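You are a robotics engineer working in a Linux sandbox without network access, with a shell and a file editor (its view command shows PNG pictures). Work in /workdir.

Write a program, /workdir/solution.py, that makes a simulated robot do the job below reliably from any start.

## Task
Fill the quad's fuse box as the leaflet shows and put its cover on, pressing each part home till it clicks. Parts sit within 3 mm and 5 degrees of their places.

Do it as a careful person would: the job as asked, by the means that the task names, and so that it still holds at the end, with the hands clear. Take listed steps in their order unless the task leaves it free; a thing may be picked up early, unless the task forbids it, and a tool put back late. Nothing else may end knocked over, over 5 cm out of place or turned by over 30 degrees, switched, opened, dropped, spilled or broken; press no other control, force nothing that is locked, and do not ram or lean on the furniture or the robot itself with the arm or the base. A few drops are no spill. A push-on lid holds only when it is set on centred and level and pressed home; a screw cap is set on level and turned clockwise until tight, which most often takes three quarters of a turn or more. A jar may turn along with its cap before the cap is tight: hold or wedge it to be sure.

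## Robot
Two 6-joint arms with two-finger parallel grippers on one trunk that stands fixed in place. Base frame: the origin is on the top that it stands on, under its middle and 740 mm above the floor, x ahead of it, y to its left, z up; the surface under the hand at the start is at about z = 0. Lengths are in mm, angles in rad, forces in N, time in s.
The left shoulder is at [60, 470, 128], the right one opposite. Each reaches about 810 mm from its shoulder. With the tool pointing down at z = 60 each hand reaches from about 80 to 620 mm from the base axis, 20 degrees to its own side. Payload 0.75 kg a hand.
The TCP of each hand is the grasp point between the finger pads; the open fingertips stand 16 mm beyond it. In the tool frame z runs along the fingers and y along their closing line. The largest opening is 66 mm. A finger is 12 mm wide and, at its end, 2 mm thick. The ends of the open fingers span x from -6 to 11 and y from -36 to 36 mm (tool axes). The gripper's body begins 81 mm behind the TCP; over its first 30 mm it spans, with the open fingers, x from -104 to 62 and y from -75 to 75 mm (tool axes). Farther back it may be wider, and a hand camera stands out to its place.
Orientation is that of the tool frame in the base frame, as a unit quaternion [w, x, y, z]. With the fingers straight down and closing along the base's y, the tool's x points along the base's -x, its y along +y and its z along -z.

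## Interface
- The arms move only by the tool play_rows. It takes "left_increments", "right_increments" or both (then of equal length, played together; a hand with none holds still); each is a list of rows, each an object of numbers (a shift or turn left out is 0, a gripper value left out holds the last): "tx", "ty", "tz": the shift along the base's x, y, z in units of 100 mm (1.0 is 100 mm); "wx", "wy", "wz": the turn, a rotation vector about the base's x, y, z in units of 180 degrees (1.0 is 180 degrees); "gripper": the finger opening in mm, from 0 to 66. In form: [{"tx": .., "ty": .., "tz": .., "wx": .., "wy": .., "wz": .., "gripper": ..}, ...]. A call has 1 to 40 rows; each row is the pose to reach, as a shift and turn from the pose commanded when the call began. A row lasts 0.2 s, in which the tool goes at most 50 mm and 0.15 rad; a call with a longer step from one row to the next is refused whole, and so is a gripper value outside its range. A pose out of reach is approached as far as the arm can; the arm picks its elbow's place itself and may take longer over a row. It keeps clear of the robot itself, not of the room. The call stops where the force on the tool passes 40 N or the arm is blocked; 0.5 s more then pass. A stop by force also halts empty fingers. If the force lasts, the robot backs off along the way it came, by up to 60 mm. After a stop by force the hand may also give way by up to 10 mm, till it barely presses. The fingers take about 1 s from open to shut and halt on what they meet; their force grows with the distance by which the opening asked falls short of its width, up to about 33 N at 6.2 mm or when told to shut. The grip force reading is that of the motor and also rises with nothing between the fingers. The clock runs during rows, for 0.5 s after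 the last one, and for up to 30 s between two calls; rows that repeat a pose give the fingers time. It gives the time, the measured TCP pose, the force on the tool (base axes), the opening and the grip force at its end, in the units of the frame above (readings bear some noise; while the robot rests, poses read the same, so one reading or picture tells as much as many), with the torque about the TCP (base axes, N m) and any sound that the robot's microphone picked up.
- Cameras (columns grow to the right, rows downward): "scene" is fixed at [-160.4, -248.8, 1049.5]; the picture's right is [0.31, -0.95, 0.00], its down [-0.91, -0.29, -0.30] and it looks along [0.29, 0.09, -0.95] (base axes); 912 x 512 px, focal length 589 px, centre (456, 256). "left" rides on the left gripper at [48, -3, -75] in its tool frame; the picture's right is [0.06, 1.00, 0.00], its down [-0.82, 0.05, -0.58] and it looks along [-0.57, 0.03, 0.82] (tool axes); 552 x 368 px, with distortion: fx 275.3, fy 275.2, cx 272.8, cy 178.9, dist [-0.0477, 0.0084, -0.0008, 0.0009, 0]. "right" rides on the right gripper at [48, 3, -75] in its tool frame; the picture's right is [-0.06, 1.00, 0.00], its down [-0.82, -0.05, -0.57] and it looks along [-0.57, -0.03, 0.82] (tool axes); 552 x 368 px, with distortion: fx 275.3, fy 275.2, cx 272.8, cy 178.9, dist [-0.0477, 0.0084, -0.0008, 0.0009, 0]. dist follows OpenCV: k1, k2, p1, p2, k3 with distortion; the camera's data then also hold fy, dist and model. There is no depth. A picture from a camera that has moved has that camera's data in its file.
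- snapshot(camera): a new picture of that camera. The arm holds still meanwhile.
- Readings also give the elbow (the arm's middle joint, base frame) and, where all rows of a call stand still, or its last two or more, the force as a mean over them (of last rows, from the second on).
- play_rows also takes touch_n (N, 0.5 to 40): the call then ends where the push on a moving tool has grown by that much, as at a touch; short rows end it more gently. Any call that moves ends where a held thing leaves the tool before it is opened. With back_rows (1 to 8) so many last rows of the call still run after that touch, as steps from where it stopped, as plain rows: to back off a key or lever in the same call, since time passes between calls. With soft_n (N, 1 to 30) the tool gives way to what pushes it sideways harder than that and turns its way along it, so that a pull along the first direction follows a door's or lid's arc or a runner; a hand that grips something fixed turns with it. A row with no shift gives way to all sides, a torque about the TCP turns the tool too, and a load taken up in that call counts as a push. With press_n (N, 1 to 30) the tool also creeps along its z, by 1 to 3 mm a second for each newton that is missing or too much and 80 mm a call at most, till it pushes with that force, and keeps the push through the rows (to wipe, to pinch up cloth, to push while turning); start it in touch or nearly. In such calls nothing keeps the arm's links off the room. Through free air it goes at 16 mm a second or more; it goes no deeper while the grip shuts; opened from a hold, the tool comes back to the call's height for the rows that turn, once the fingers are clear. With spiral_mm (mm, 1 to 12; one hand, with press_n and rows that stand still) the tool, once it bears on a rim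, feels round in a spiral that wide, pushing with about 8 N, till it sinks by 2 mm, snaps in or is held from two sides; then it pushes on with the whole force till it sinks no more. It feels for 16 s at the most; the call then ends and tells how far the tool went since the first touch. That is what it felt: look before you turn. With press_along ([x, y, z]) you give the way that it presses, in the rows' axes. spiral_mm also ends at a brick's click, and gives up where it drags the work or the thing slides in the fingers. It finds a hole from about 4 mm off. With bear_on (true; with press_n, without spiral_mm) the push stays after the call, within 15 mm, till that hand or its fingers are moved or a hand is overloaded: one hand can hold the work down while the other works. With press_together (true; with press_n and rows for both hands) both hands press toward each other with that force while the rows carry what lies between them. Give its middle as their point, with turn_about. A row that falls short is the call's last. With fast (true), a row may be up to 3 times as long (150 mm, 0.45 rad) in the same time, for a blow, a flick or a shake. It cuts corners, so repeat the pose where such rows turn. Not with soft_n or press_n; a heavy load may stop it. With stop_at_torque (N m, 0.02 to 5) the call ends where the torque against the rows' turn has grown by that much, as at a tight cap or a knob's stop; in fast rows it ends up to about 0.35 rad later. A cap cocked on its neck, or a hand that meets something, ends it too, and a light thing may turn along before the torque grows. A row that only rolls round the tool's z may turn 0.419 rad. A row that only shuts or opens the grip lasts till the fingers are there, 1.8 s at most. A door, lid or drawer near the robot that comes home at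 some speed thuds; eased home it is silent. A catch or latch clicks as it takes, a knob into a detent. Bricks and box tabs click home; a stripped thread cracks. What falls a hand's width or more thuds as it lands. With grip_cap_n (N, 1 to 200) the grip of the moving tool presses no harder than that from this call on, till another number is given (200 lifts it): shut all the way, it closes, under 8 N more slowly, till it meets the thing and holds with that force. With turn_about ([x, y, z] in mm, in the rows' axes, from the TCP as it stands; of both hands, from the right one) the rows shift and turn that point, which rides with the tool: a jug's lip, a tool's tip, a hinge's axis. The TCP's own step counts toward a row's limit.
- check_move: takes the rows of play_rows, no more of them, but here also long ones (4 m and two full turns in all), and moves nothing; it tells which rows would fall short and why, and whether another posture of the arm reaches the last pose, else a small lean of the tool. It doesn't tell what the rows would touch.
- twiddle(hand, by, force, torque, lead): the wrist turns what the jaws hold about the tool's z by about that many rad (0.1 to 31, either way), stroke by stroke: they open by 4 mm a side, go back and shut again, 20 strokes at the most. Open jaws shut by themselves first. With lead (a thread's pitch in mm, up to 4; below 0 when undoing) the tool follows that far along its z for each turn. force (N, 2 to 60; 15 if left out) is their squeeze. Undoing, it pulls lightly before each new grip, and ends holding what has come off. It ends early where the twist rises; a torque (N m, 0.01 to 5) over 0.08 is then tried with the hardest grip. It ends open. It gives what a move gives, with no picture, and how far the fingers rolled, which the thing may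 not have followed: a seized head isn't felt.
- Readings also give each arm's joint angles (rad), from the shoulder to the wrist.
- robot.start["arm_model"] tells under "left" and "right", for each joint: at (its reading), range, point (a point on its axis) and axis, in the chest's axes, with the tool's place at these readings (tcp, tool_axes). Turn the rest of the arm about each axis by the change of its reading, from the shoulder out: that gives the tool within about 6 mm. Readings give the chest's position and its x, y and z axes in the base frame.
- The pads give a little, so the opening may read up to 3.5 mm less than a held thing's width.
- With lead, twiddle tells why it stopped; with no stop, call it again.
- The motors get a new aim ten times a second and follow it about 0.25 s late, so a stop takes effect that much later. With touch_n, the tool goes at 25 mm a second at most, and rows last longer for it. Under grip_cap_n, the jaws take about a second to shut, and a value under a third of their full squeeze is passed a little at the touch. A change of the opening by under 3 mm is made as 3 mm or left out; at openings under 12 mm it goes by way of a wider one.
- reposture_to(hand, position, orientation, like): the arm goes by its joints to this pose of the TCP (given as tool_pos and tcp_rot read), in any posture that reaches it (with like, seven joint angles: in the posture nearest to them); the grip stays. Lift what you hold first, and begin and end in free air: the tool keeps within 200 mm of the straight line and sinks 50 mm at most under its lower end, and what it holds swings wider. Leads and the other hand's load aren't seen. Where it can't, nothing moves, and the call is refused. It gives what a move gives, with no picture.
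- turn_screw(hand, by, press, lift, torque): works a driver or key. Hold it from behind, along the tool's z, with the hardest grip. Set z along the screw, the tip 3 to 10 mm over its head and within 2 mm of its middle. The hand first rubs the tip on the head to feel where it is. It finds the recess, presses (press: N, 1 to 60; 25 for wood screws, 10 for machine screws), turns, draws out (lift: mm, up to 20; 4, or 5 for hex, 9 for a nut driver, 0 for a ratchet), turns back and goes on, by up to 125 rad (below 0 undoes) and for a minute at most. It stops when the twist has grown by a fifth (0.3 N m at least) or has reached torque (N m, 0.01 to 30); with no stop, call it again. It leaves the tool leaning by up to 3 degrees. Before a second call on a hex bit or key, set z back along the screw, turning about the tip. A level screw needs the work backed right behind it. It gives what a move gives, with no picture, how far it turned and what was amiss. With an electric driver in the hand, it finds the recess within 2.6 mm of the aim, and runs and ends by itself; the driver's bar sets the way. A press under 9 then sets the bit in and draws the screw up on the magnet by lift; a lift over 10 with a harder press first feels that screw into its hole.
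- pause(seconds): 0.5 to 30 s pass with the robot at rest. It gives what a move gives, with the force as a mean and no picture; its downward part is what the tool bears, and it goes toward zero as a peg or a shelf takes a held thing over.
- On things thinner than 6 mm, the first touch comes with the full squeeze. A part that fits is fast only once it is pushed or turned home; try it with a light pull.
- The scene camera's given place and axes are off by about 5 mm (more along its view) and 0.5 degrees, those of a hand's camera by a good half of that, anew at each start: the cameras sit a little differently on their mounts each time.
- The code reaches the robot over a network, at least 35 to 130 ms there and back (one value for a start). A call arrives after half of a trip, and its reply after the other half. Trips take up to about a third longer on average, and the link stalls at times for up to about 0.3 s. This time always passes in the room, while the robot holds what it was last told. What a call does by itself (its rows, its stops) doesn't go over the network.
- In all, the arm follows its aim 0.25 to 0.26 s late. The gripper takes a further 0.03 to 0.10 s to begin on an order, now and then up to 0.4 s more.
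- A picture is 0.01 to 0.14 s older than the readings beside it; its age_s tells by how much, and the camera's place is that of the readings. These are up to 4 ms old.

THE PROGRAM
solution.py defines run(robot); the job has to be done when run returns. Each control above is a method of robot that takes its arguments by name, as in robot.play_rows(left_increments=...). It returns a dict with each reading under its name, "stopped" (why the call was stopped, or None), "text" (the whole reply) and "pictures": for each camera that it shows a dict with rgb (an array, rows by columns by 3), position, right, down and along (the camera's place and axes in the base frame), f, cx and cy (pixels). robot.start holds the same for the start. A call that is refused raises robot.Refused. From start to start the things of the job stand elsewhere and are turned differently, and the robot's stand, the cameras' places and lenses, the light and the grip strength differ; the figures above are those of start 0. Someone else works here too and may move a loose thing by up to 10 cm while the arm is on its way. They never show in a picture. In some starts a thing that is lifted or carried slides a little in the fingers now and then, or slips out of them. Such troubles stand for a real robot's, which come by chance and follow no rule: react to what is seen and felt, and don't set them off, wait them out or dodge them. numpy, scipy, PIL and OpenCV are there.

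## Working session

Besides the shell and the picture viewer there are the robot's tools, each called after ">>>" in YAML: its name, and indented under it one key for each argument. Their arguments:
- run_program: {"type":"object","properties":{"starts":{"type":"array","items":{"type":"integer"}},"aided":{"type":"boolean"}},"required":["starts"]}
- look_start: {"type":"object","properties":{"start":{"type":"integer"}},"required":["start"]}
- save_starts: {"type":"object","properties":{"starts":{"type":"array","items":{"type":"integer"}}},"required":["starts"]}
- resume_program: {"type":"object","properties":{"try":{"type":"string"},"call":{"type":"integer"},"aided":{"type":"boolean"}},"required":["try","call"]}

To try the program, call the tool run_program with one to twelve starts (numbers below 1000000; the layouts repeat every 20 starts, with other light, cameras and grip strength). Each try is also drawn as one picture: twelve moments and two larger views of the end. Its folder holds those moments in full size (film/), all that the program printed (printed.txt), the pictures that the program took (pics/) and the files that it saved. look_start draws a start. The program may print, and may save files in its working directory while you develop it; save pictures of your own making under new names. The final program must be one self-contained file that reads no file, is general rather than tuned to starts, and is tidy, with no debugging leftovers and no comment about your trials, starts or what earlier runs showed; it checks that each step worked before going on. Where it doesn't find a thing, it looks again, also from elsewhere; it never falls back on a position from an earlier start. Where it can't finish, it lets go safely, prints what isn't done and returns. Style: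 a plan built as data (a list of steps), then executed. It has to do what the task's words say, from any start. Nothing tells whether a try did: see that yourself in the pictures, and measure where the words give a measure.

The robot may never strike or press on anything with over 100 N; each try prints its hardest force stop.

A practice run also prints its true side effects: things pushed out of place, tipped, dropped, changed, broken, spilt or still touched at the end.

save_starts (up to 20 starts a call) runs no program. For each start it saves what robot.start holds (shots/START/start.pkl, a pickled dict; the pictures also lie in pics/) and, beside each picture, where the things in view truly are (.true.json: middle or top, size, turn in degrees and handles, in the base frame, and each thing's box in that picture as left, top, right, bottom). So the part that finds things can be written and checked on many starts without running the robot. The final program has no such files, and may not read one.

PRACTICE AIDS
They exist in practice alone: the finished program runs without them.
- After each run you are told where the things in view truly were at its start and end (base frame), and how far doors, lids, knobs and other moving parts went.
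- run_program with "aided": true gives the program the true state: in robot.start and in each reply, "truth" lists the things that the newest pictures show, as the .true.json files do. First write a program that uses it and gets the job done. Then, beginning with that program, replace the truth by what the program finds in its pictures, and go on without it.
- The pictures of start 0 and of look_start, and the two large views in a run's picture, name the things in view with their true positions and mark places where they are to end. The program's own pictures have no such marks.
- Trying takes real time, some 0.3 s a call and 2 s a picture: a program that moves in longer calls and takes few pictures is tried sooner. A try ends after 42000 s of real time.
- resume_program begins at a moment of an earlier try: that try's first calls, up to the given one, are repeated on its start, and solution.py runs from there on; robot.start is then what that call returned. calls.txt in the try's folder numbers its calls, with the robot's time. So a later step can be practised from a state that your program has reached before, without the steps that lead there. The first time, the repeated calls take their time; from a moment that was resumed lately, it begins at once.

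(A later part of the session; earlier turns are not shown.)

```bash
cd /workdir && cat src/e_things.py
```

```text
# ---------------------------------------------------------------- the things on the bench

# How far a pose may be off, in mm and rad.
LOOSE, NEAR = (18, 18, 12, 0.06, 0.06, 0.08), (4, 4, 4, 0.03, 0.03, 0.03)
AGAIN, CLOSE = (2.5, 2.5, 2.5, 0.012, 0.012, 0.012), (1, 1, 1, 0.006, 0.006, 0.006)


class Thing:
    """Something that stands on the bench, the parts that it bears, and its pose as each hand saw it."""

    turns, steepest = range(-90, 90, 10), 10

    def __init__(self, name, blocks, height, parts=()):
        self.name, self.blocks, self.height, self.parts = name, blocks, height, dict(parts)
        self.guess, self.poses = None, {}

    def shape(self, parts=None):
        return self.blocks + [b for y, body in (parts or self.parts).items() for b in moved(body, y=y)]

    def pose(self, hand):
        return self.poses.get(hand.side, self.guess)

    def appraise(self, view, pose):
        """Improves a rough pose in a picture from afar, and scores it."""
        return match(view, pose, self.shape(), (6, 6, 6, 0.04, 0.04, 0.08), (5, 2.5))

    def confirm(self, view, pose):
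        """Checks, in a picture from near by, what the fit leaves open."""

    def search(self, view, prior, spread):
        """Rough poses to start a fit from; rows of like parts can mislead a wide search, so it has several."""
        return [match(view, prior @ shift(y=y), self.shape(), spread)[0] for y in ((0, -35, 35) if spread is LOOSE else (0,))]

    def fit(self, view, pose, prior, spread):
        """The exact pose in a picture from near by, and its merit, which is above zero for a true fit."""
        pose, share = track(view, pose, prior, spread, self.shape())
        return pose, self.merit(share, fitness(view, pose, self.shape()))

    @staticmethod
    def merit(share, like):
        return share + like if share > 0.58 and like > 0.55 else -1.0


class Box(Thing):
    turns = range(-180, 180, 12)

    def search(self, view, prior, spread):
        roughs = super().search(view, prior, spread)
        free = SLOT_RIMS[~hidden(inv(prior)[:3, 3], SLOT_RIMS + (0, 0, 0.1), self.shape())]
        return roughs + [match_lines(view, rough, NEAR, free, YELLOWNESS) for rough in [prior] + roughs]

    def fit(self, view, pose, prior, spread):
        """Where free slots should show, they have to."""
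        pose, share = track(view, pose, prior, spread, self.shape(), slots=True)
        merit, slots = self.merit(share, fitness(view, pose, self.shape())), slot_marks(view, pose, 2, self.shape())[3]
        found = ((slots > 0).sum() + 2) / (len(slots) + 4)
        return pose, merit + found if found > 0.3 else -1.0

    def veiled(self):
        """The box as it shows through the cover: only by the parts in it."""
        thing = Thing(self.name, [BOX[0]._replace(skip=PAINT)], self.height, self.parts)
        thing.guess, thing.poses = self.guess, self.poses
        return thing


class FuseRack(Thing):
    colours = None

    def appraise(self, view, pose):
        pose, score = super().appraise(view, pose)
        colours = None if self.colours else read_colours(view, pose)[0]
        if colours:
            score = max(score, fitness(view, pose, self.shape(self.fuses(colours))))
        return pose, score

    @staticmethod
    def fuses(colours):
        return {y: fuse(COLOURS[name]) for y, name in colours.items()}

    def read(self, view, rough):
        """The merit of a rough pose for the full rack, the exact pose, and the fuses' colours."""
        colours, doubt = read_colours(view, rough)
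        if colours is None:
            return -1.0, rough, None
        shape = self.shape(self.fuses(colours))
        pose, share = track(view, rough, rough, LOOSE, shape)
        return share + fitness(view, pose, shape) - doubt, pose, colours

    def place_of(self, part):
        return next(y for y, name in self.colours.items() if name == part.colour)


class RelayRack(Thing):
    def place_of(self, part):
        return max(self.parts or RELAY_PLACES)

    def confirm(self, view, pose):
        """The rack looks the same from both ends; the relay's stripe tells which way round it is."""
        if striped(view, pose @ shift(y=max(self.parts)) @ turn("z", 180), plain_at=[10.7]):
            self.guess, self.poses = self.guess @ turn("z", 180), {}
            self.parts = {-y: body for y, body in self.parts.items()}
            raise Stuck("it stands the other way round")


class Stray(Thing):
    """A dropped relay, and the picture in which it was found."""

    steepest = 25

    def __init__(self, hand, view, rest, pose):
        super().__init__("dropped relay", rest.blocks, rest.height)
        self.rest, self.view, self.wood = rest, view.without(shade(view, pose, solid(rest.blocks), 3)), bench_tones(view)
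        self.guess = self.poses[hand.side] = view.pose @ pose

    def search(self, view, prior, spread):
        return [match(view.against(self.wood), prior, self.blocks, spread, (4, 2, 1.2))[0]]

    def fit(self, view, pose, prior, spread):
        return fit_stray(view.against(self.wood), pose, prior, spread, self.rest)

    def holds(self):
        """The four ways to take it from above: the pads' frame on it, its width there, and how cramped they are."""
        low, high = bounds(solid(self.blocks))
        for degrees in QUARTERS:
            hold, width = shift(*(low + high)[:2] / 2, 14) @ turn("z", degrees), (high - low)[degrees % 180 // 90]
            beside_it = grid_of((8, 2), (10, 4), (0, 1)) + (width / 2 + 11, 0, -14 - self.height)
            room = bareness(self.view, place(self.guess @ hold, np.r_[beside_it, beside_it * (-1, 1, 1)]))
            yield hold, width, np.mean(room < 0)


class Cover(Thing):
    def place_of(self, part):
        return 0

    def appraise(self, view, pose):
        """Much on the bench is as grey as the cover, so its red rim and its top's edges have to show too."""
        pose, score = super().appraise(view, pose)
        if score < 0.45:
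            return pose, score
        scores = []
        for y in (0, -30, 30):
            rough = match_lines(view, pose @ shift(y=y), (5, 15, 8, 0.04, 0.03, 0.06), RIM[0], REDNESS)
            fine = track_cover(view, rough, rough, (4, 8, 8, 0.04, 0.04, 0.04))[0]
            rim, crown = edge_marks(view, fine, RIM, 2, 0.6, "red"), edge_marks(view, fine, CROWN, 2, 1.8)
            lines = [closeness(marks, misfits(view, fine, marks) / 1.5) for marks in (rim, rim, crown)]
            shown = min(1, np.sqrt(len(rim[0]) / 100))
            scores.append((fine, 0.06 + shown * np.mean(lines + [fitness(view, fine, self.shape())])))
        return max(scores, key=lambda one: one[1])

    def search(self, view, prior, spread):
        roughs = super().search(view, prior, spread) if spread is LOOSE else [prior]
        return [pose for rough in roughs for pose in match_rim(view, rough, (4, 8, 6, 0.07, 0.02, 0.03))]

    def fit(self, view, pose, prior, spread):
        pose, share = track_cover(view, pose, prior, spread)
        return pose, share if share > 0.7 else -1.0


# prongs: how far a part goes into its seat; entry: how far in it surely has found the way; pad: the height on it at which the fingers hold it;
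# opening: how wide they come down over it, from hover; lean: the tool's best lean for seeing it;
# extras: what shows of it once it is lifted.
Kind = namedtuple("Kind", "source prongs entry width pad opening hover lean extras")
FUSE_KIND = Kind("fuses", prongs=12.7, entry=4, width=29, pad=13, opening=44, hover=60, lean=0, extras=BLADES)
RELAY_KIND = Kind("relays", prongs=11, entry=4, width=27.5, pad=12, opening=42, hover=60, lean=14, extras=[])
COVER_KIND = Kind("cover", prongs=LEDGE, entry=7, width=50, pad=31, opening=66, hover=90, lean=0, extras=[])
Part = namedtuple("Part", "name kind colour body seat")
```

```bash
cd /workdir && sed -n 1,420p src/f_job.py
```

```text
# ---------------------------------------------------------------- the work

# Lookouts over the bench for either hand: how far ahead, how far to its own side, and the lean.
LOOKOUTS = ((220, 250, 15), (220, 50, 0), (300, 450, 15), (380, 250, 15), (380, 50, 0))
# Where to feel for the slots when a part lands beside them, in mm from the first aim.
PROBES = ((0, 0), (0, 1), (0, -1), (1.3, -0.5), (1.3, 0.6), (-1.3, 0.6), (-1.3, -0.5), (0, -1.9), (0, 1.9))
LEANS = (0, 5, 10, 15, 20, 25, 30, 35)
# The leans at which a dropped relay is taken and set down, to roll it by a quarter turn.
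ROLL = (-38, 52)
# Points in and round the gripper and the wrist, in the tool's frame.
HULL = grid_of((120, 30), (90, 30), (80, 40))
HULL = np.r_[HULL[np.abs(HULL[:, :2]).sum(1) < 160] + (-20, 0, -160), grid_of((40, 20), (60, 20), (0, 1))]
HULL = np.r_[HULL, HULL[::3] * (1.4, 1.4, 1)]
MAST = 70
TOUCH, BUMP, SIDEWAYS, HARDEST = 7.0, 12.0, 27.0, 35.0


class Job:
    def __init__(self, robot):
        self.robot = robot
        self.hands = [Hand(robot, "left"), Hand(robot, "right")]
        self.box = Box("fuse box", BOX, BOX_HEIGHT)
        self.sources = {
            "fuses": FuseRack("fuse rack", FUSE_RACK, RACK_HEIGHT, {y: fuse(None) for y in FUSE_PLACES}),
            "relays": RelayRack("relay rack", RELAY_RACK, RACK_HEIGHT, {y: RELAY for y in RELAY_PLACES}),
            "cover": Cover("cover", COVER + bench(40, 102, 0), 0)}
        self.views, self.overview, self.redone = {}, [], set()
        self.hand = self.grasp = self.held = self.back = self.dropped = None
        self.nudge, self.faults, self.dice = np.zeros(2), 0, np.random.default_rng(0)

    # ------------------------------------------------------------ getting about

    @staticmethod
    def lookout(hand, ahead, aside, lean):
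        return (shift(ahead, aside * hand.outward, 330) @ turn("x", lean * hand.outward)
                @ turn("z", -90 * hand.outward) @ DOWN)

    def clear(self, but=None):
        """Takes the hands up and out to their own sides."""
        for hand in self.hands:
            rest = self.lookout(hand, 250, 400, 0)
            if hand is not but and np.linalg.norm((hand.pose - rest)[:3, 3]) > 40:
                hand.move(rest)

    def travel(self, goal, grip=None):
        self.clear(self.hand)
        self.hand.move(shift(z=15) @ goal, grip)
        self.hand.move(goal)

    def withdraw(self):
        """Takes the working hand straight up out of whatever it is at."""
        hand = self.hand
        if hand is not None and hand.pose[2, 3] < 200:
            hand.touching = True
            hand.move(shift(z=12) @ hand.pose, pace=8)
            hand.touching = False
            hand.move(shift(z=45) @ hand.pose, pace=15)

    # ------------------------------------------------------------ finding things

    def view_from(self, hand, lookout):
        if (hand, lookout) not in self.views:
            self.clear(hand)
            if hand is None:
                view = View(self.robot.snapshot(camera="scene")["pictures"]["scene"])
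            else:
                hand.move(self.lookout(hand, *lookout), 66)
                view = hand.look()
                view = view.without(hand.fingers(view))
            self.views[hand, lookout] = view
        return self.views[hand, lookout]

    def survey(self, thing):
        """Looks from one place after another till the pictures agree on where the thing stands."""
        others = [other for other in (self.box, *self.sources.values()) if other is not thing and other.guess is not None]
        stations = [(hand, lookout) for lookout in LOOKOUTS for hand in self.hands]
        if thing.guess is not None:
            self.views.clear()
            stations.sort(key=lambda one: np.linalg.norm(
                place(self.lookout(one[0], *one[1]), (-100, 0, 330)) - thing.guess[:3, 3]))
        hits = []
        for number, station in enumerate([(None, None)] + stations):
            view = self.view_from(*station)
            for other in others:
                pose, score = match(view, inv(view.pose) @ other.guess, other.shape(), LOOSE, (8, 4))
                if score > 0.55:
                    view = view.without(shade(view, pose, solid(other.shape()), 1))
            for pose in sweep(view, thing.shape(), thing.height, thing.turns):
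                pose, score = thing.appraise(view, pose)
                pose = upright(view.pose @ pose, thing.height)
                if score > 0.55 and all(np.linalg.norm((pose - other.guess)[:2, 3]) > 40 for other in others):
                    hits.append((score - 0.55, number, pose))
            self.note("survey", thing, station, hits, number)
            thing.guess, thing.poses = self.agreed(hits, thing.guess), {}
            if any(thing.guess is hit[2] for hit in hits):
                return
        raise Stuck(f"the {thing.name} is nowhere to be seen")

    @staticmethod
    def agreed(hits, otherwise):
        """The sighting that the pictures bear out well, and clearly better than any other."""
        def near(one, other):
            return np.linalg.norm((one[2] - other[2])[:2, 3]) < 50

        def evidence(hit, among):
            return sum({one[1]: one[0] for one in sorted(among, key=lambda one: one[0]) if near(hit, one)}.values())

        if not hits:
            return otherwise
        best = max(hits, key=lambda hit: evidence(hit, hits) + hit[0] / 10)
        rest = [hit for hit in hits if not near(hit, best)]
        rival = max((evidence(hit, rest) for hit in rest), default=0)
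        return best[2] if evidence(best, hits) > max(0.24, rival + 0.12) else otherwise

    def see(self, thing, spread, view=None):
        """Updates the thing's pose from a picture of the working hand's camera."""
        hand = self.hand
        view = view or hand.look()
        view = view.without(hand.fingers(view))
        prior = inv(view.pose) @ thing.pose(hand)
        for wide in ([spread, LOOSE] if hand.side in thing.poses else [LOOSE]):
            starts = [prior] + thing.search(view, prior, wide if wide is LOOSE else NEAR)
            fits = [thing.fit(view, start, prior, wide) for start in starts]
            pose, merit = max(fits, key=lambda fit: fit[1] - min(0.25, 0.01 * np.sum((untwist(inv(prior) @ fit[0]) / wide) ** 2)))
            self.note("see", thing, view, pose, merit, wide, prior)
            if merit > 0 and tilt(view.pose @ pose) < thing.steepest:
                thing.poses[hand.side] = view.pose @ pose
                return view
        raise Lost(thing)

    def read_rack(self):
        """Looks along the fuse rack from its end to tell the fuses by their colours."""
        rack = self.sources["fuses"]
        self.hand = min(self.hands, key=lambda hand: np.linalg.norm(hand.shoulder - rack.guess[:3, 3]))
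        facing = np.sign(place(inv(rack.guess), self.hand.shoulder)[1])
        for back in (100, 160, 40):
            over = rack.guess @ shift(y=back * facing, z=160)
            poses = (over @ self.tool_over(facing, lean) for lean in (-15, 0, 15, 30))
            self.travel(next(filter(self.hand.reaches, poses), self.hand.pose), 66)
            view = self.hand.look()
            view = view.without(self.hand.fingers(view))
            priors = [inv(view.pose) @ rack.guess @ shift(y=y) for y in range(-90, 91, 20)]
            reads = [rack.read(view, match(view, prior, rack.shape(), LOOSE)[0]) for prior in priors]
            merit, pose, colours = max(reads, key=lambda one: one[0])
            self.note("colours", colours, round(merit, 2), untwist(inv(rack.guess) @ view.pose @ pose)[:3].round(), [round(r[0], 2) for r in reads])
            if merit > 1.15:
                rack.colours, rack.parts, rack.poses[self.hand.side] = colours, rack.fuses(colours), view.pose @ pose
                rack.guess = upright(view.pose @ pose, rack.height)
                return
        raise Lost(rack)

    # ------------------------------------------------------------ picking a part up

    def tool_over(self, facing, lean):
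        """The tool's pose with the pads on a frame's origin, closing along its x, looking against facing."""
        return turn("x", -lean * facing) @ turn("z", -90 * facing) @ DOWN @ shift(z=7) @ inv(self.hand.tips)

    @staticmethod
    def backed(distance):
        """The tool's step back from a thing that keeps the thing in the camera's view."""
        return shift(x=0.2 * distance, z=-distance)

    def choose_grasp(self, part, source, y):
        """Picks the hand, and its pose in the part's frame, with the best lean that leaves some reach to spare.

        Returns how far from its middle the part has to be held, which only the cover allows.
        """
        home = self.sources[part.kind.source].guess
        hands = sorted(self.hands, key=lambda hand: np.linalg.norm(hand.shoulder - place(home, (0, y, 0))))
        leans = sorted(LEANS, key=lambda lean: abs(lean - part.kind.lean))
        choices = [(spare, lean, 0) for spare in (22, 8) for lean in leans] + [(8, -5, 0), (8, -10, 0)]
        if part.kind is COVER_KIND:
            choices += [(14, -10, 30), (14, -10, 45), (8, -10, 60), (4, -20, 65)]
        else:
            choices += [(8, -15, 0), (6, -20, 0), (2, -25, 0)]
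        for hand, (spare, lean, along) in itertools.product(hands, choices):
            self.clear(hand)
            origin, seat = source.pose(hand) @ shift(y=y), self.box.pose(hand) @ part.seat
            facing = np.sign(place(inv(seat), hand.shoulder)[1])
            self.hand = hand
            self.grasp = shift(y=-facing * along, z=part.kind.pad) @ self.tool_over(facing, lean)
            if hand.reaches(origin @ self.grasp @ self.backed(part.kind.hover), origin @ self.grasp,
                            seat @ shift(z=40) @ self.grasp, seat @ self.grasp @ self.backed(75), spare=spare):
                return -facing * along
        raise Stuck("it is out of reach")

    def pick(self, source, grasp, kind):
        """Comes down over a thing, looking again and again, and shuts the fingers on it."""
        hand = self.hand

        def over(height):
            return source.pose(hand) @ grasp @ self.backed(height)

        def look_down(height, leeway):
            view = self.see(source, NEAR)
            if np.linalg.norm((over(height) - hand.pose)[:2, 3]) > leeway:
                source.guess = upright(source.pose(hand), source.height)
                raise Stuck(f"the {source.name} has been moved")
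            return view

        self.travel(over(kind.hover), kind.opening)
        view = look_down(kind.hover, 50)
        source.confirm(view, inv(view.pose) @ source.pose(hand))
        hand.settle(over(kind.hover), 5, 3)
        for height, leeway in ((35, 15), (12, 8)):
            hand.settle(over(height), 1 + height / 20, 3)
            look_down(height, leeway)
        hand.settle(over(0), 0.8)
        hand.grip(0)
        if not -4.5 < hand.opening - kind.width < 1.5:
            hand.grip(kind.opening)
            raise Stuck("the fingers didn't close on it")
        hand.least_opening = kind.width - 6

    def take(self, part):
        kind, source = part.kind, self.sources[part.kind.source]
        if kind is FUSE_KIND and not source.colours:
            self.read_rack()
        y = home = source.place_of(part)
        if kind is RELAY_KIND and not source.parts:
            source, y = self.stand_up(), 0
        along = self.choose_grasp(part, source, y)
        hand, self.views = self.hand, {}
        if not along:
            self.travel(self.box.pose(hand) @ part.seat @ self.grasp @ self.backed(75), 66)
            self.see(self.box, NEAR)
        self.pick(source, shift(y=y) @ self.grasp, kind)
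        self.held, self.nudge = inv(self.grasp), np.zeros(2)
        self.back = part._replace(seat=shift(y=home + 1.2 * along))
        source.parts.pop(y, None)
        start, up = hand.pose, source.pose(hand)[:3, 2]
        for height in (8, 18, 62):
            hand.move(shift(*(height * up)) @ start, pace=15)
        self.feel(part, hand.look())
        self.note("lifted", hand, part)
        if along or (inv(self.held) @ hand.tips)[2, 3] < 1.5:
            self.put_back()
            raise Stuck("it couldn't be held as it has to be")

    def feel(self, part, view, low=False):
        """Updates where the part sits in the hand. Low in its seat little of it shows, so it counts for less."""
        hand, prior = self.hand, self.hand.mount @ self.held
        if part.kind is COVER_KIND:
            pose, merit = find_held_cover(view, prior)
        else:
            if hand.side in self.box.poses:
                nearer = {y: body for y, body in self.box.parts.items() if (y - part.seat[1, 3]) * self.grasp[1, 0] > 0}
                blocks = [b for y, body in nearer.items() for b in moved(body, y=y)]
                view = view.without(shade(view, inv(view.pose) @ self.box.pose(hand), blocks, 3))
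            pad = place(inv(self.held) @ hand.tips, (0, 0, -7))
            pose, merit = find_held(view, prior, pad, part.body, part.kind.extras * (not low))
        corners = grid_of((14, 14), (4, 4), (12, 12)) + (0, 0, 12)
        still = np.abs(view.project(pose, corners) - view.project(prior, corners)).max() < 1
        self.note("feel", part, view, pose, merit, hand, still)
        if merit < (0.7 if part.kind is COVER_KIND else 0.5):
            raise Stuck("it doesn't show clearly in the fingers")
        share = 0.35 if still else 1
        if low:
            share = min(share, np.radians(4) / (abs(untwist(inv(prior) @ pose)[3]) + 1e-6))
        self.held = inv(hand.mount) @ blend(prior, pose, share)

    # ------------------------------------------------------------ putting a part in

    def seat(self, part):
        return (self.sources[part.kind.source] if part is self.back else self.box).pose(self.hand) @ part.seat

    def offset(self, part):
        """Where the held part's lowest point is from its seat: across, along and above."""
        pose = inv(self.seat(part)) @ self.hand.pose @ self.held
        tip = place(pose, (0, 0, 0 if part.kind is COVER_KIND else -part.kind.prongs))
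        return tip[:2], pose[2, 3]

    def over_seat(self, part, height, aim=(0, 0)):
        return self.seat(part) @ shift(*aim, height) @ inv(self.held)

    def aim(self, part):
        """Brings the part down to just over its seat, looking at both on the way."""
        hand, kind = self.hand, part.kind
        slant = (inv(self.held)[1, 2] - np.clip(inv(self.held)[1, 2], -0.17, 0.17)) * (kind is not COVER_KIND)
        for height, back, spread in ((52, 90, AGAIN), (33, 65, AGAIN), (14, 0, CLOSE), (5, 0, CLOSE)):
            hover = self.over_seat(part, kind.prongs + height, self.nudge - (0, back * slant))
            if height > 40:
                self.travel(hover)
            hand.settle(hover, 0.5 + height / 12, 2.2 + height / 10, 4)
            if hand.force[2] > BUMP:
                raise Stuck("it bumped into something")
            view = hand.look()
            if kind is COVER_KIND:
                if height > 40:
                    self.feel(part, view)
                elif abs(self.tipped(view)) > 1.5:
                    raise Stuck("it moved in the fingers")
                self.see(self.box.veiled(), spread, through_cover(view, hand.mount @ self.held))
            else:
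                self.feel(part, view)
                self.see(self.box, spread, view.without(shade(view, hand.mount @ self.held, part.body + kind.extras)))
            self.note("hover", hand, part)

    def tipped(self, view):
        """By how many degrees the cover has tipped in the fingers, going by its top's edges alone."""
        prior = self.hand.mount @ self.held
        starts = [prior @ shift(z=COVER_KIND.pad) @ turn("x", degrees) @ shift(z=-COVER_KIND.pad) for degrees in (0, -3, 3)]
        pose, share = max((track_cover(view, start, prior, (0.1, 0.3, 0.4, 0.05, 0.002, 0.002), False) for start in starts),
                          key=lambda fit: round(fit[1], 1))
        change = untwist(inv(prior) @ pose)
        self.note("shifted", view, pose, share, change)
        if share < 0.45 or abs(change[2]) > 1.5:
            raise Stuck("it moved in the fingers")
        return np.degrees(change[3])

    def sink(self, part, aim, step, stalled):
        """One step down toward the seat; tells whether the part followed."""
        height, down = self.offset(part)[1], -self.seat(part)[:3, 2]
        self.hand.follow([self.over_seat(part, height - step, aim)] * 3, push=down * 2.5 * stalled)
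        self.note("sink", self.hand, part, aim)
        return height - self.offset(part)[1] > min(0.4, 0.5 * max(step, 0.4))

    def eased(self, part, aim):
        """Gives up an aim that the seat pushes back against."""
        force = (self.hand.force @ self.seat(part)[:3, :3])[:2]
        excess = force - np.clip(force, -TOUCH, TOUCH)
        return np.where(excess == 0, aim, self.offset(part)[0] + np.clip(0.1 * excess, -0.8, 0.8))

    def enter(self, part):
        """Lowers the part into the mouth of its seat, feeling about for it where it lands beside it."""
        hand, probes, aim, followed, patience = self.hand, iter(PROBES + self.nudge), self.nudge, True, 0
        for _ in range(60):
            offset, height = self.offset(part)
            if height < part.kind.prongs - part.kind.entry:
                return (aim + offset) / 2
            aim = self.eased(part, aim)
            miss = np.linalg.norm((offset - aim) / (1.4, 1))
            if hand.force[2] > TOUCH and not followed:
                patience -= 1
                if patience < 0 or miss < 0.45:
                    aim, patience = np.array(next(probes, (np.nan, 0))), 2
                if np.isnan(aim[0]):
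                    break
                followed = self.sink(part, aim, -0.3 * (hand.force[2] > TOUCH + 3), False)
            else:
                step = 1.5 if miss < 0.7 and hand.force[2] < TOUCH else 0.6
                followed = self.sink(part, aim, step, not followed and hand.force[2] < TOUCH)
        raise Stuck("it doesn't find its way in")

    def push_home(self, part, aim, hardest):
        """Pushes on till there is a click, yielding a little to the seat but not so far as to tip the part."""
        hand, followed = self.hand, True
        for _ in range(45):
            offset, height = self.offset(part)
            jammed = hand.force[2] > hardest or np.linalg.norm(hand.force[:2]) > SIDEWAYS or hand.reply["stopped"]
            if hand.clicked or jammed or height < -4:
                break
            aim = self.eased(part, aim)
            given = np.clip((offset - aim) / 2, (-1, -0.2), (1, 0.2))
            followed = self.sink(part, aim + given, 2 if followed and hand.force[2] < 5 else 1, not followed)
        return hand.clicked

    def confirm_entry(self, part):
        """Looks whether the part went in itself, rather than giving way in the fingers."""
        view = self.hand.look()
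        if part.kind is COVER_KIND:
            degrees = self.tipped(view)
            if self.offset(part)[1] + 87 * abs(np.radians(degrees)) > LEDGE - 2:
                self.nudge = np.clip(self.nudge + (0, 0.9 * np.sign(degrees)), -2, 2)
                raise Stuck("it caught on the box's edge")
        else:
            self.feel(part, view, low=True)
            if self.offset(part)[1] > part.kind.prongs - 2:
                raise Stuck("it caught beside its slots")

    @contextlib.contextmanager
    def in_touch(self):
        """Lets the hand bear on things, and takes its push off again afterwards."""
        hand = self.hand
        lag, hand.clicked, hand.touching = hand.lag, False, True
        try:
            yield
        finally:
            hand.relax(lag)
            hand.touching = False

    def insert(self, part):
        with self.in_touch():
            slack = self.enter(part) - self.offset(part)[0]
            self.confirm_entry(part)
            self.push_home(part, self.offset(part)[0] + slack, HARDEST)
        self.note("relaxed", self.hand, part)
        if not self.hand.clicked:
            raise Stuck("it doesn't click")
        if part.kind is not COVER_KIND and part.name not in self.redone and self.crookedness(part) > 3.3:
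            self.redone.add(part.name)
            with contextlib.suppress(Slipped):  # If the fingers slide off, it stays where it clicked.
                self.withdraw()
                raise Stuck("it sat crooked")

    def crookedness(self, part):
        """The clicked part's angle to its seat, in degrees."""
        with contextlib.suppress(Stuck):
            self.feel(part, self.hand.look(), low=True)
        self.note("clicked", self.hand, part)
        return tilt(inv(self.seat(part)) @ self.hand.pose @ self.held)

    def release(self, part):
        self.hand.grip(part.kind.opening)
        self.held = None
        self.withdraw()

    def fit(self, part):
        if self.held is None:
            self.take(part)
        self.aim(part)
        self.insert(part)
        self.release(part)
        if part.kind is not COVER_KIND:
            self.box.parts[part.seat[1, 3]] = seated(part.body)

    # ------------------------------------------------------------ fetching a dropped relay
```

```bash
cd /workdir && sed -n 421,900p src/f_job.py
```

```text
    def squared(self, point, degrees=0):
        """A frame on the bench under the point, with its y toward the working hand's shoulder or turned from there."""
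        x, y = self.hand.shoulder[:2] - point[:2]
        return shift(*point[:2]) @ turn("z", np.degrees(np.arctan2(-x, y)) + degrees)

    def wrist_turn(self, pose):
        return heading(inv(self.squared(pose[:3, 3])) @ pose)

    def crowding(self, poses):
        """For each pose of the tool, the share of the room round the gripper that no picture shows to be free."""
        poses = np.array(poses)
        points = HULL @ poses[:, :3, :3].transpose(0, 2, 1) + poses[:, None, :3, 3]
        free = np.any([bareness(view, points) > 0 for view in self.overview], 0)
        return 1 - (free & (np.linalg.norm(points[..., :2], axis=-1) > MAST)).mean(1)

    def find_spot(self, lean):
        """A frame on the bench over which the hand has room to stand upright and to lean that far."""
        tools = [shift(z=14) @ self.tool_over(1, degrees) for degrees in (lean, 0)]
        spots = [self.squared(point, degrees) for point in BENCH[::7] for degrees in (-25, 0, 25)
                 if 230 < np.linalg.norm((point - self.hand.shoulder)[:2]) < 560]
        spots = [spot for spot in spots if 200 < np.linalg.norm(place(spot @ tools[0], (0, 0, -200)) - self.hand.shoulder) < 565]
        crowds = sum(self.crowding([spot @ tool for spot in spots]) for tool in tools)
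        for index in np.argsort(crowds)[:40]:
            if self.hand.reaches(*(shift(z=z) @ spots[index] @ tool for tool in tools for z in (0, 80)), spare=15):
                self.note("colours", "spot", lean, spots[index][:2, 3].round(), round(heading(spots[index])), crowds[index].round(3), len(spots))
                return spots[index]
        raise Stuck("there is no room to turn the dropped relay over")

    def strays_from(self, over, leans):
        """Looks down from over a frame for what may be a dropped relay; the ones in the box don't count."""
        hand = self.hand
        goal = next(filter(hand.reaches, (over @ self.tool_over(1, lean) for lean in leans)), None)
        if goal is None:
            return []
        self.travel(goal, 66)
        view = hand.look()
        view = view.without(hand.fingers(view))
        strays = [Stray(hand, view, rest, pose) for _, rest, pose in find_strays(view)]
        seats = place(self.box.pose(hand), [(0, y, 0) for y in self.box.parts])
        self.note("strays", view, strays)
        return [stray for stray in strays if np.linalg.norm((seats - stray.guess[:3, 3])[:, :2], axis=1).min() > 26]

    def hunt(self):
        """Looks for the dropped relay from high up, and at each likely thing again from near by."""
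        rack, box = self.sources["relays"].guess[:3, 3], place(self.box.guess, (0, RELAY_WAYS[1], 0))
        stations = ((rack, 0), (box, 0), (rack, 70), (rack, -70))
        afar = (stray.guess for station in stations
                for stray in self.strays_from(self.squared(*station) @ shift(z=200), (-15, 0, -25))[:3])
        for guess in itertools.chain([] if self.dropped is None else [self.dropped], afar):
            for stray in self.strays_from(self.squared(guess[:3, 3]) @ shift(y=20, z=110), (0, -15, 15, -30)):
                if np.linalg.norm((stray.guess - guess)[:2, 3]) < 60:
                    self.dropped = stray.guess
                    return stray
        raise Stuck("a relay was dropped and is nowhere to be seen")

    def set_down(self, goal):
        """Carries the dropped relay to this pose of the tool, and lets it go once it bears on the bench."""
        hand, stalled = self.hand, False
        halfway = np.maximum((hand.pose + goal)[:3, 3] / 2, (150, -np.inf, 0))
        hand.move(shift(z=110 - hand.pose[2, 3]) @ hand.pose, pace=15)
        hand.move(self.squared(halfway) @ shift(z=130) @ self.tool_over(1, 0))
        hand.move(shift(z=80) @ goal)
        hand.settle(shift(z=22) @ goal, 3, 3)
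        with self.in_touch():
            while not (stalled and hand.force[2] > TOUCH) and hand.pose[2, 3] > goal[2, 3] - 25:
                height = hand.pose[2, 3]
                hand.follow([shift(z=height - 2 - goal[2, 3]) @ goal] * 3, push=(0, 0, -2.5 * stalled))
                stalled = height - hand.pose[2, 3] < 0.5
                self.note("colours", "down", (hand.pose - goal)[:3, 3].round(1), hand.force.round())
        hand.grip(56)
        hand.move(hand.pose @ self.backed(70), pace=15)

    def carry(self, stray, grasp, width, goal):
        self.pick(stray, grasp, RELAY_KIND._replace(width=width, opening=width + 14))
        start, self.dropped = self.hand.pose, goal
        try:
            self.set_down(goal)
        finally:
            if self.hand.least_opening:
                self.set_down(start)

    def transfer(self, stray, wanted):
        """Takes the dropped relay from above to the wanted pose, or as near to its heading as the wrist turns."""
        options = []
        for (hold, width, cramped), lean in itertools.product(stray.holds(), (0, -15, 15, -28)):
            grasp, needed = hold @ self.tool_over(1, lean), self.wrist_turn(wanted @ hold)
            short = np.clip(needed, -100, 100) - needed
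            poses = [stray.guess @ grasp, wanted @ turn("z", short) @ grasp]
            cost = (8 * self.crowding(poses).sum() + 3 * cramped + abs(short) / 90 + abs(lean) / 50 + width / 25
                    + (self.wrist_turn(stray.guess @ hold) / 125) ** 6)
            options.append((cost + self.dice.exponential(0.3) * self.faults, grasp, width, poses))
        self.note("colours", "options", np.round([o[0] for o in options], 1))
        for _, grasp, width, poses in sorted(options, key=lambda option: option[0]):
            if all(self.hand.reaches(pose @ self.backed(60), pose, spare=6) for pose in poses):
                return self.carry(stray, grasp, width, poses[1])
        raise Stuck("the dropped relay is out of reach")

    def stand_up(self):
        """Moves the dropped relay about and rolls it over till it stands on its pins, turned like the box."""
        self.hand = hand = min(self.hands, key=lambda one: np.linalg.norm(one.shoulder - self.sources["relays"].guess[:3, 3]))
        if not self.overview:
            self.views.clear()
            self.overview = [self.view_from(None, None)] + [self.view_from(hand, lookout) for lookout in LOOKOUTS]
        pick_spot, put_spot = (self.find_spot(lean) for lean in ROLL)
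        for _ in range(7):
            stray = self.hunt()
            if stray.rest.standing:
                if abs(heading(inv(self.box.guess) @ stray.guess)) < 50:
                    return stray
                self.transfer(stray, shift(*put_spot[:2, 3], 11) @ turn("z", heading(self.box.guess)))
                continue
            turns = QUARTERS if stray.rest is ON_HEAD else (0,)
            degrees = min(turns, key=lambda at: abs(heading(inv(pick_spot) @ stray.guess @ turn("z", at))))
            off = inv(pick_spot) @ stray.guess @ turn("z", degrees)
            if np.linalg.norm(off[:2, 3]) > 25 or abs(heading(off)) > 20:
                self.transfer(stray, pick_spot)
            else:
                height = 14 if stray.rest is ON_HEAD else 23.5
                self.carry(stray, shift(z=14) @ turn("z", degrees) @ self.tool_over(1, ROLL[0]), RELAY_KIND.width,
                           put_spot @ shift(z=height) @ self.tool_over(1, ROLL[1]))
        raise Stuck("the dropped relay doesn't stay on its pins")

    # ------------------------------------------------------------ trying again

    def put_back(self):
        """Returns the held part to where it came from."""
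        part, source = self.back, self.sources[self.back.kind.source]
        self.withdraw()
        self.travel(self.over_seat(part, part.kind.prongs + 45))
        self.hand.settle(self.over_seat(part, part.kind.prongs + 5), 0.8)
        self.nudge = np.zeros(2)
        with self.in_touch():
            self.push_home(part, self.enter(part), BUMP)
        self.release(part)
        if part.kind is COVER_KIND:
            source.guess, source.poses = upright(self.seat(part), 0), {self.hand.side: self.seat(part)}
        else:
            source.parts[part.seat[1, 3]] = part.body

    def attempt(self, action, *arguments):
        """Does a step, starting it over after a fault; tells what is wrong if it can't be done."""
        trouble = None
        for self.faults in range(8):
            try:
                if trouble:
                    self.recover(trouble, afresh=self.faults % 3 == 0)
                action(self, *arguments)
                return None
            except (Stuck, self.robot.Refused, ValueError, cv2.error) as fault:
                trouble = fault
                self.note("fault", fault)
        return trouble

    def recover(self, trouble, afresh):
        if isinstance(trouble, Slipped):
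            self.held = None
        self.withdraw()
        if self.held is not None and (afresh or abs(place(self.grasp @ self.hand.tips, (0, 0, 0))[1]) > 15):
            self.put_back()
        if isinstance(trouble, Lost) and self.held is None and not isinstance(trouble.thing, Stray):
            self.survey(trouble.thing)

    def give_up(self):
        """Sets down whatever is held and takes the hands clear."""
        for action in (Job.withdraw, Job.put_back, Job.clear):
            with contextlib.suppress(Stuck, self.robot.Refused):
                if action is not Job.put_back or self.held is not None:
                    action(self)

    def find(self, name):
        self.survey(self.sources.get(name, self.box))


def plan():
    """The leaflet's steps, in its order."""
    fuses = [Part(name + " fuse", FUSE_KIND, name, fuse(COLOURS[name]), shift(y=FUSE_WAYS[name]))
             for name in ("yellow", "red", "green", "orange", "blue")]
    relays = [Part(name + " relay", RELAY_KIND, None, RELAY, shift(y=y)) for name, y in zip(("winch", "lamps"), RELAY_WAYS)]
    cover = Part("cover", COVER_KIND, None, COVER, shift(z=-LEDGE))
    return ([("find the " + name, Job.find, name) for name in ("box", "fuses", "relays")]
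            + [("fit the " + part.name, Job.fit, part) for part in fuses + relays]
            + [("find the cover", Job.find, "cover"), ("fit the cover", Job.fit, cover), ("take the hands clear", Job.clear)])


def run(robot):
    job, steps = Job(robot), plan()
    for number, (_, *step) in enumerate(steps):
        trouble = job.attempt(*step)
        if trouble:
            job.give_up()
            print(f"Stopped: {trouble}. Not done:", ", ".join(left[0] for left in steps[number:-1]))
            return
    print("The fuse box is filled and covered.")
```

```bash
cd /workdir && cat s8.py && cat dbg.py dev.py t_drop.py ed.py calls.py fin.py data.py mont.py && ls runs | tail -15
```

```text
exec(open('data.py').read())
import re
runs=sorted(sum([glob.glob(f"runs/{n}_*") for n in ('023','025','028','031')],[]))
for r in runs[int(sys.argv[1])::2]:
    try: N=pickle.load(open(r+'/notes.pkl','rb')); t=open(r+'/notes.txt').read(); vs={v.call+1:v for v in load(r[5:])}
    except Exception as e: continue
    sees=[n for n in N if n[1]=='see' and n[2]=='fuse rack']
    if not sees: continue
    W=sees[0][3]
    if r.endswith('031_start1006'): W=W@shift(y=40)
    for m in re.finditer(r'(\d+) colours \{',t):
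        v=vs[int(m.group(1))]; rack=FuseRack('',FUSE_RACK,19,{y:fuse(None) for y in FUSE_PLACES}); out=[]
        for dy in (0,-40,40):
            rough=match(v,inv(v.pose)@W@shift(y=dy),rack.shape(),(10,6,8,.05,.05,.05))[0]
            colours,doubt=read_colours(v,rough)
            if colours is None: out.append('-'); continue
            shape=rack.shape(rack.fuses(colours)); pose,share=track(v,rough,rough,LOOSE,shape)
            out.append(f'{(inv(W)@v.pose@pose)[1,3]:4.0f}: {share:.2f} {fitness(v,pose,shape):.2f} {read_colours(v,pose)[1]:.2f}')
        print(r[6:8],r[-4:],' | '.join(out),flush=True)


import pickle, os
np.set_printoptions(precision=2,suppress=True,linewidth=220)
class Rec:
    def __init__(s,robot): s.r=robot; s.start=robot.start; s.Refused=robot.Refused; s.log=[]; s.f=open('log.tmp','wb')
    def __getattr__(s,n):
        def f(**k):
            r=getattr(s.r,n)(**k); s.log.append(n); pickle.dump((n,k,r),s.f); return r
        return f
    def save(s):
        s.f.close(); f=open('log.tmp','rb'); pickle.dump((s.start,[pickle.load(f) for _ in s.log]),open('log.pkl','wb')); os.remove('log.tmp')
def draw(view,items,name,s=2):
    im=cv2.resize((255*(view.rgb/255.)**.75).astype(np.uint8),None,fx=s,fy=s,interpolation=cv2.INTER_CUBIC)
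    for k,(pose,blocks) in enumerate(items):
        edges=block_edges(view,pose,blocks,2.5) if isinstance(blocks,list) else blocks
        here,al,n,_=edge_frames(view,pose,*edges)
        for p,a in zip(here,al):
            if abs(p).max()<2000: cv2.line(im,tuple((((p-a*1.+.5)*s-.5)*16).astype(int).tolist()),tuple((((p+a*1.+.5)*s-.5)*16).astype(int).tolist()),[(0,255,255),(255,0,255),(255,255,255)][k%3],1,cv2.LINE_AA,4)
    if name: cv2.imwrite(name+".jpg",im[...,::-1])
    return im
def pd(T):
    u=untwist(T); return np.r_[u[:3],np.degrees(u[3:])]

NOTES=[]
def _truth(job,hand,part):
    key=part.colour or part.name.split()[-1]
    tr=[t for t in hand.reply.get('truth',[]) or [] if key in t['name']]
    return sorted(tr,key=lambda t:np.linalg.norm(t['centre']-hand.pose[:3,3]))[:1]
def _note(self,tag,*a):
    n=len(self.robot.log); P=lambda *x: print(n,' '.join(' '.join(map(str,x)).split()),file=LOG,flush=True)
    if tag=='see':
        thing,view,pose,merit,wide,prior=a
        sl=slot_marks(view,pose,2,thing.shape())[3] if isinstance(thing,Box) else np.zeros(0)
        P(f'see {thing.name} m {merit:.2f} w {wide[0]} sl {(sl>0).sum()//2}/{len(sl)//2}',pd(inv(prior)@pose).round(1))
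        draw(view,[(pose,CROWN),(pose,RIM)] if thing.name=='cover' else [(pose,thing.shape())],f'd{n:03d}_see')
        NOTES.append((n,tag,thing.name,view.pose@pose,view.pose@prior,merit,list(thing.parts),len(thing.blocks)==1,self.held))
    elif tag=='feel':
        part,view,pose,share,hand,still=a
        P(f'feel {part.name} s {share:.2f} {"S"*int(still)}',pd(self.grasp@inv(hand.mount)@pose).round(1),hand.opening)
        draw(view,[(pose,CROWN),(pose,RIM)] if part.name=='cover' else [(pose,part.body+part.kind.extras)],f'd{n:03d}_feel')
        NOTES.append((n,tag,part.name,inv(hand.mount)@pose,self.held,share,self.grasp,hand.mount,np.packbits(view.mask>.5)))
    elif tag=='shifted':
        view,pose,share,change=a; P(f'shifted s {share:.2f}',change[:3].round(1),np.degrees(change[3:]).round(1)); draw(view,[(pose,CROWN)],f'd{n:03d}_shift')
    elif tag=='strays':
        view,strays=a; tr=[(t['centre'],t['tilt'],t['yaw']) for t in self.hand.reply.get('truth',[]) or [] if 'relay' in t['name']]
        P('strays',view.pose[:3,3].round(),[('S' if s.rest is ON_SIDE else 'H' if s.rest is ON_HEAD else 'P' if s.rest is ON_PINS else 'R',*s.guess[:3,3].round().astype(int).tolist(),round(heading(s.guess)),round(tilt(s.guess))) for s in strays[:4]],tr)
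        draw(view,[(inv(view.pose)@s.guess,s.blocks) for s in strays[:3]],f'd{n:03d}_strays')
    elif tag=='survey':
        thing,station,hits,number=a; P('survey',thing.name,station[0] and station[0].side,station[1],[(round(h[0]+.55,2),*h[2][:2,3].round().astype(int).tolist()) for h in hits if h[1]==number])
    elif tag in('colours','fault'):
        P(tag,*a)
        if tag=='fault': print(n,'FAULT',str(a[0])[:100])
    else:
        hand,part=a[:2]; Q=inv(self.seat(part))@hand.pose@self.held; off,h=self.offset(part)
        P(tag,*([a[2].round(1)] if len(a)>2 else []),off.round(1),'h',h.round(1),pd(Q)[3:].round(1),hand.force.round(0),hand.reply.get('heard') or '',*[(t['centre'],t['tilt'],t['yaw']) for t in _truth(self,hand,part)],(hand.reply['stopped'] or '')[-90:])
        NOTES.append((n,tag,part.name,off,h,pd(Q),hand.force,hand.reply.get('heard')))
Job.note=_note
_play=Hand.play
def _play2(self,commands,grip=None,slack=None):
    try: _play(self,commands,grip,slack)
    finally:
        r=self.reply; n=len(self.robot.log)
        if 'out of reach' in r['text']: print(n,'SHORT',[l for l in r['text'].split('\n') if 'out of reach' in l][0][55:],file=LOG)
        if r.get('heard') not in (None,'snap'): print(n,'HEARD',r['heard'])
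        NOTES.append((n,'play',self.side,self.lag,self.pose,self.joints,self.touching,r['stopped']))
Hand.play=_play2
_run=run
def run(robot):
    global LOG
    LOG=open('notes.txt','w'); robot=Rec(robot)
    try: _run(robot); robot.snapshot(camera='scene')
    finally: import resource; print('MB',resource.getrusage(0).ru_maxrss//1024,end=' '); robot.save(); pickle.dump(NOTES,open('notes.pkl','wb')); print('cpu',round(os.times()[0]))

def _drop(job, part):
    rng=np.random.default_rng(int(os.getcwd().split('start')[-1])*7+3)
    job.take(part); hand=job.hand
    goal=shift(z=15)@job.over_seat(part,63)
    start,way=hand.pose,between(hand.pose,goal)
    n=9; parts=np.arange(1,n+1)/n
    rows=[row_of(between(hand.command,advanced(advanced(start,way*p**2*(3-2*p)),hand.lag))) for p in parts]
    k=int(rng.integers(1,8)); rows[k]['gripper']=34.
    hand.take(job.robot.play_rows(**{hand.side+'_increments':rows})); hand.command=hand.pose; hand.slack=np.zeros(6); hand.least_opening=0
    job.held=None
    job.withdraw()
    job.clear(); r=job.robot.snapshot(camera='scene')
    print('drop',k,[(t['centre'],t['tilt'],t['yaw']) for t in r.get('truth',[]) if 'relay' in t['name']])
_plan=plan
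def plan():
    s=_plan(); n=8+int(os.getcwd()[-1])%2
    return s[:n]+[('drop',_drop,s[n][2])]+s[n:]
def rep(f,a,b,n=1):
    p='/workdir/src/'+f if not f.endswith('dev.py') else '/workdir/'+f
    s=open(p).read(); assert s.count(a)>=1,('missing',a[:60]); assert n!=1 or s.count(a)==1,('many',a[:60])
    open(p,'w').write(s.replace(a,b))
import pickle,sys,numpy as np
run=sys.argv[1]; a,b=int(sys.argv[2]),int(sys.argv[3])
start,log=pickle.load(open(f'runs/{run}/log.pkl','rb'))
for i in range(a-1,min(b,len(log))):
    n,k,r=log[i]
    if n=='play_rows':
        s=[x for x in k if 'incre' in x][0].split('_')[0]; print(i+1,s,len(k[s+'_increments']),np.round(r[s+'_tool_pos']),np.round(r[s+'_tcp_rot'],2),np.round(r[s+'_force']),r[s+'_opening'],r.get('heard') or '',(r['stopped'] or '')[:150])
    elif n=='check_move': print(i+1,'check',list(k)[0][:5],r['text'][:130])
    else: print(i+1,n,k)
import pickle,sys,glob,numpy as np
for d in sorted(glob.glob(f'runs/{sys.argv[1]}_*')):
    start,log=pickle.load(open(d+'/log.pkl','rb')); last={}
    for n,k,r in log:
        for t in r.get('truth') or []:
            key=t['name'].split()[0]
            if key=='cube': key+=str(int(round((t['centre'][1]+(50 if t['centre'][0]>240 else 0)+129)/34))) if t['centre'][2]<45 and t['centre'][1]>-230 else 'x'
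            last[key]=t
    print(d[5:],' '.join(f"{k[:3]}{t['tilt']}" for k,t in last.items() if k not in('white','fuse','flashlight','cubex')))
import pickle,glob,time,sys
for f in sorted(glob.glob('/workdir/src/[a-z]_*.py')): exec(compile(open(f).read(),f,'exec'))
exec(open('/workdir/dbg.py').read())
from geo import OFF
from mont import mont
def load(run):
    """views of a run's log, in order"""
    start,log=pickle.load(open(f'/workdir/runs/{run}/log.pkl','rb'))
    tips={}
    for side in ('left','right'):
        v=View(start['pictures'][side]); tool=inv(v.pose)@reading_pose(start,side)
        P,s=find_fingers(v,tool@TIP,start[side+'_opening']); tips[side]=inv(tool)@P
    last=start; out=[]
    for i,(n,k,r) in enumerate(log):
        if n=='snapshot':
            side=k['camera']; v=View(r['pictures'][side]); v.side=side; v.truth=r.get('truth'); v.call=i
            if side=='scene': v.mask=np.zeros((v.height,v.width),np.float32)
            else:
                v.tool=inv(v.pose)@reading_pose(last,side); v.opening=last[side+'_opening']; v.tips=tips[side]; v.mask=finger_mask(v,v.tool@tips[side],v.opening); v.reply=last
            out.append(v)
        elif 'left_tool_pos' in r: last=r
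    return out
import sys
from PIL import Image, ImageDraw
def mont(files,out,cols=3,scale=1.0,crop=None):
    ims=[]
    for f in files:
        im=Image.open(f).convert('RGB') if isinstance(f,str) else Image.fromarray(f)
        if crop: im=im.crop(crop)
        im=im.resize((int(im.width*scale),int(im.height*scale)),Image.LANCZOS)
        if isinstance(f,str): ImageDraw.Draw(im).text((3,3),f.split('/')[-1],fill=(255,255,0))
        ims.append(im)
    w=max(i.width for i in ims);h=max(i.height for i in ims)
    cols=min(cols,len(ims))
    W=Image.new('RGB',(w*cols,h*((len(ims)+cols-1)//cols)))
    for i,im in enumerate(ims): W.paste(im,((i%cols)*w,(i//cols)*h))
    W.save(out)
if __name__=='__main__':
    mont(sys.argv[4:],sys.argv[1],int(sys.argv[2]),float(sys.argv[3]))
030_start1021
030_start1025
030_start1031
031_start1000
031_start1002
031_start1003
031_start1004
031_start1005
031_start1006
031_start1007
031_start1008
031_start1009
031_start1012
031_start1014
031_start1017
```

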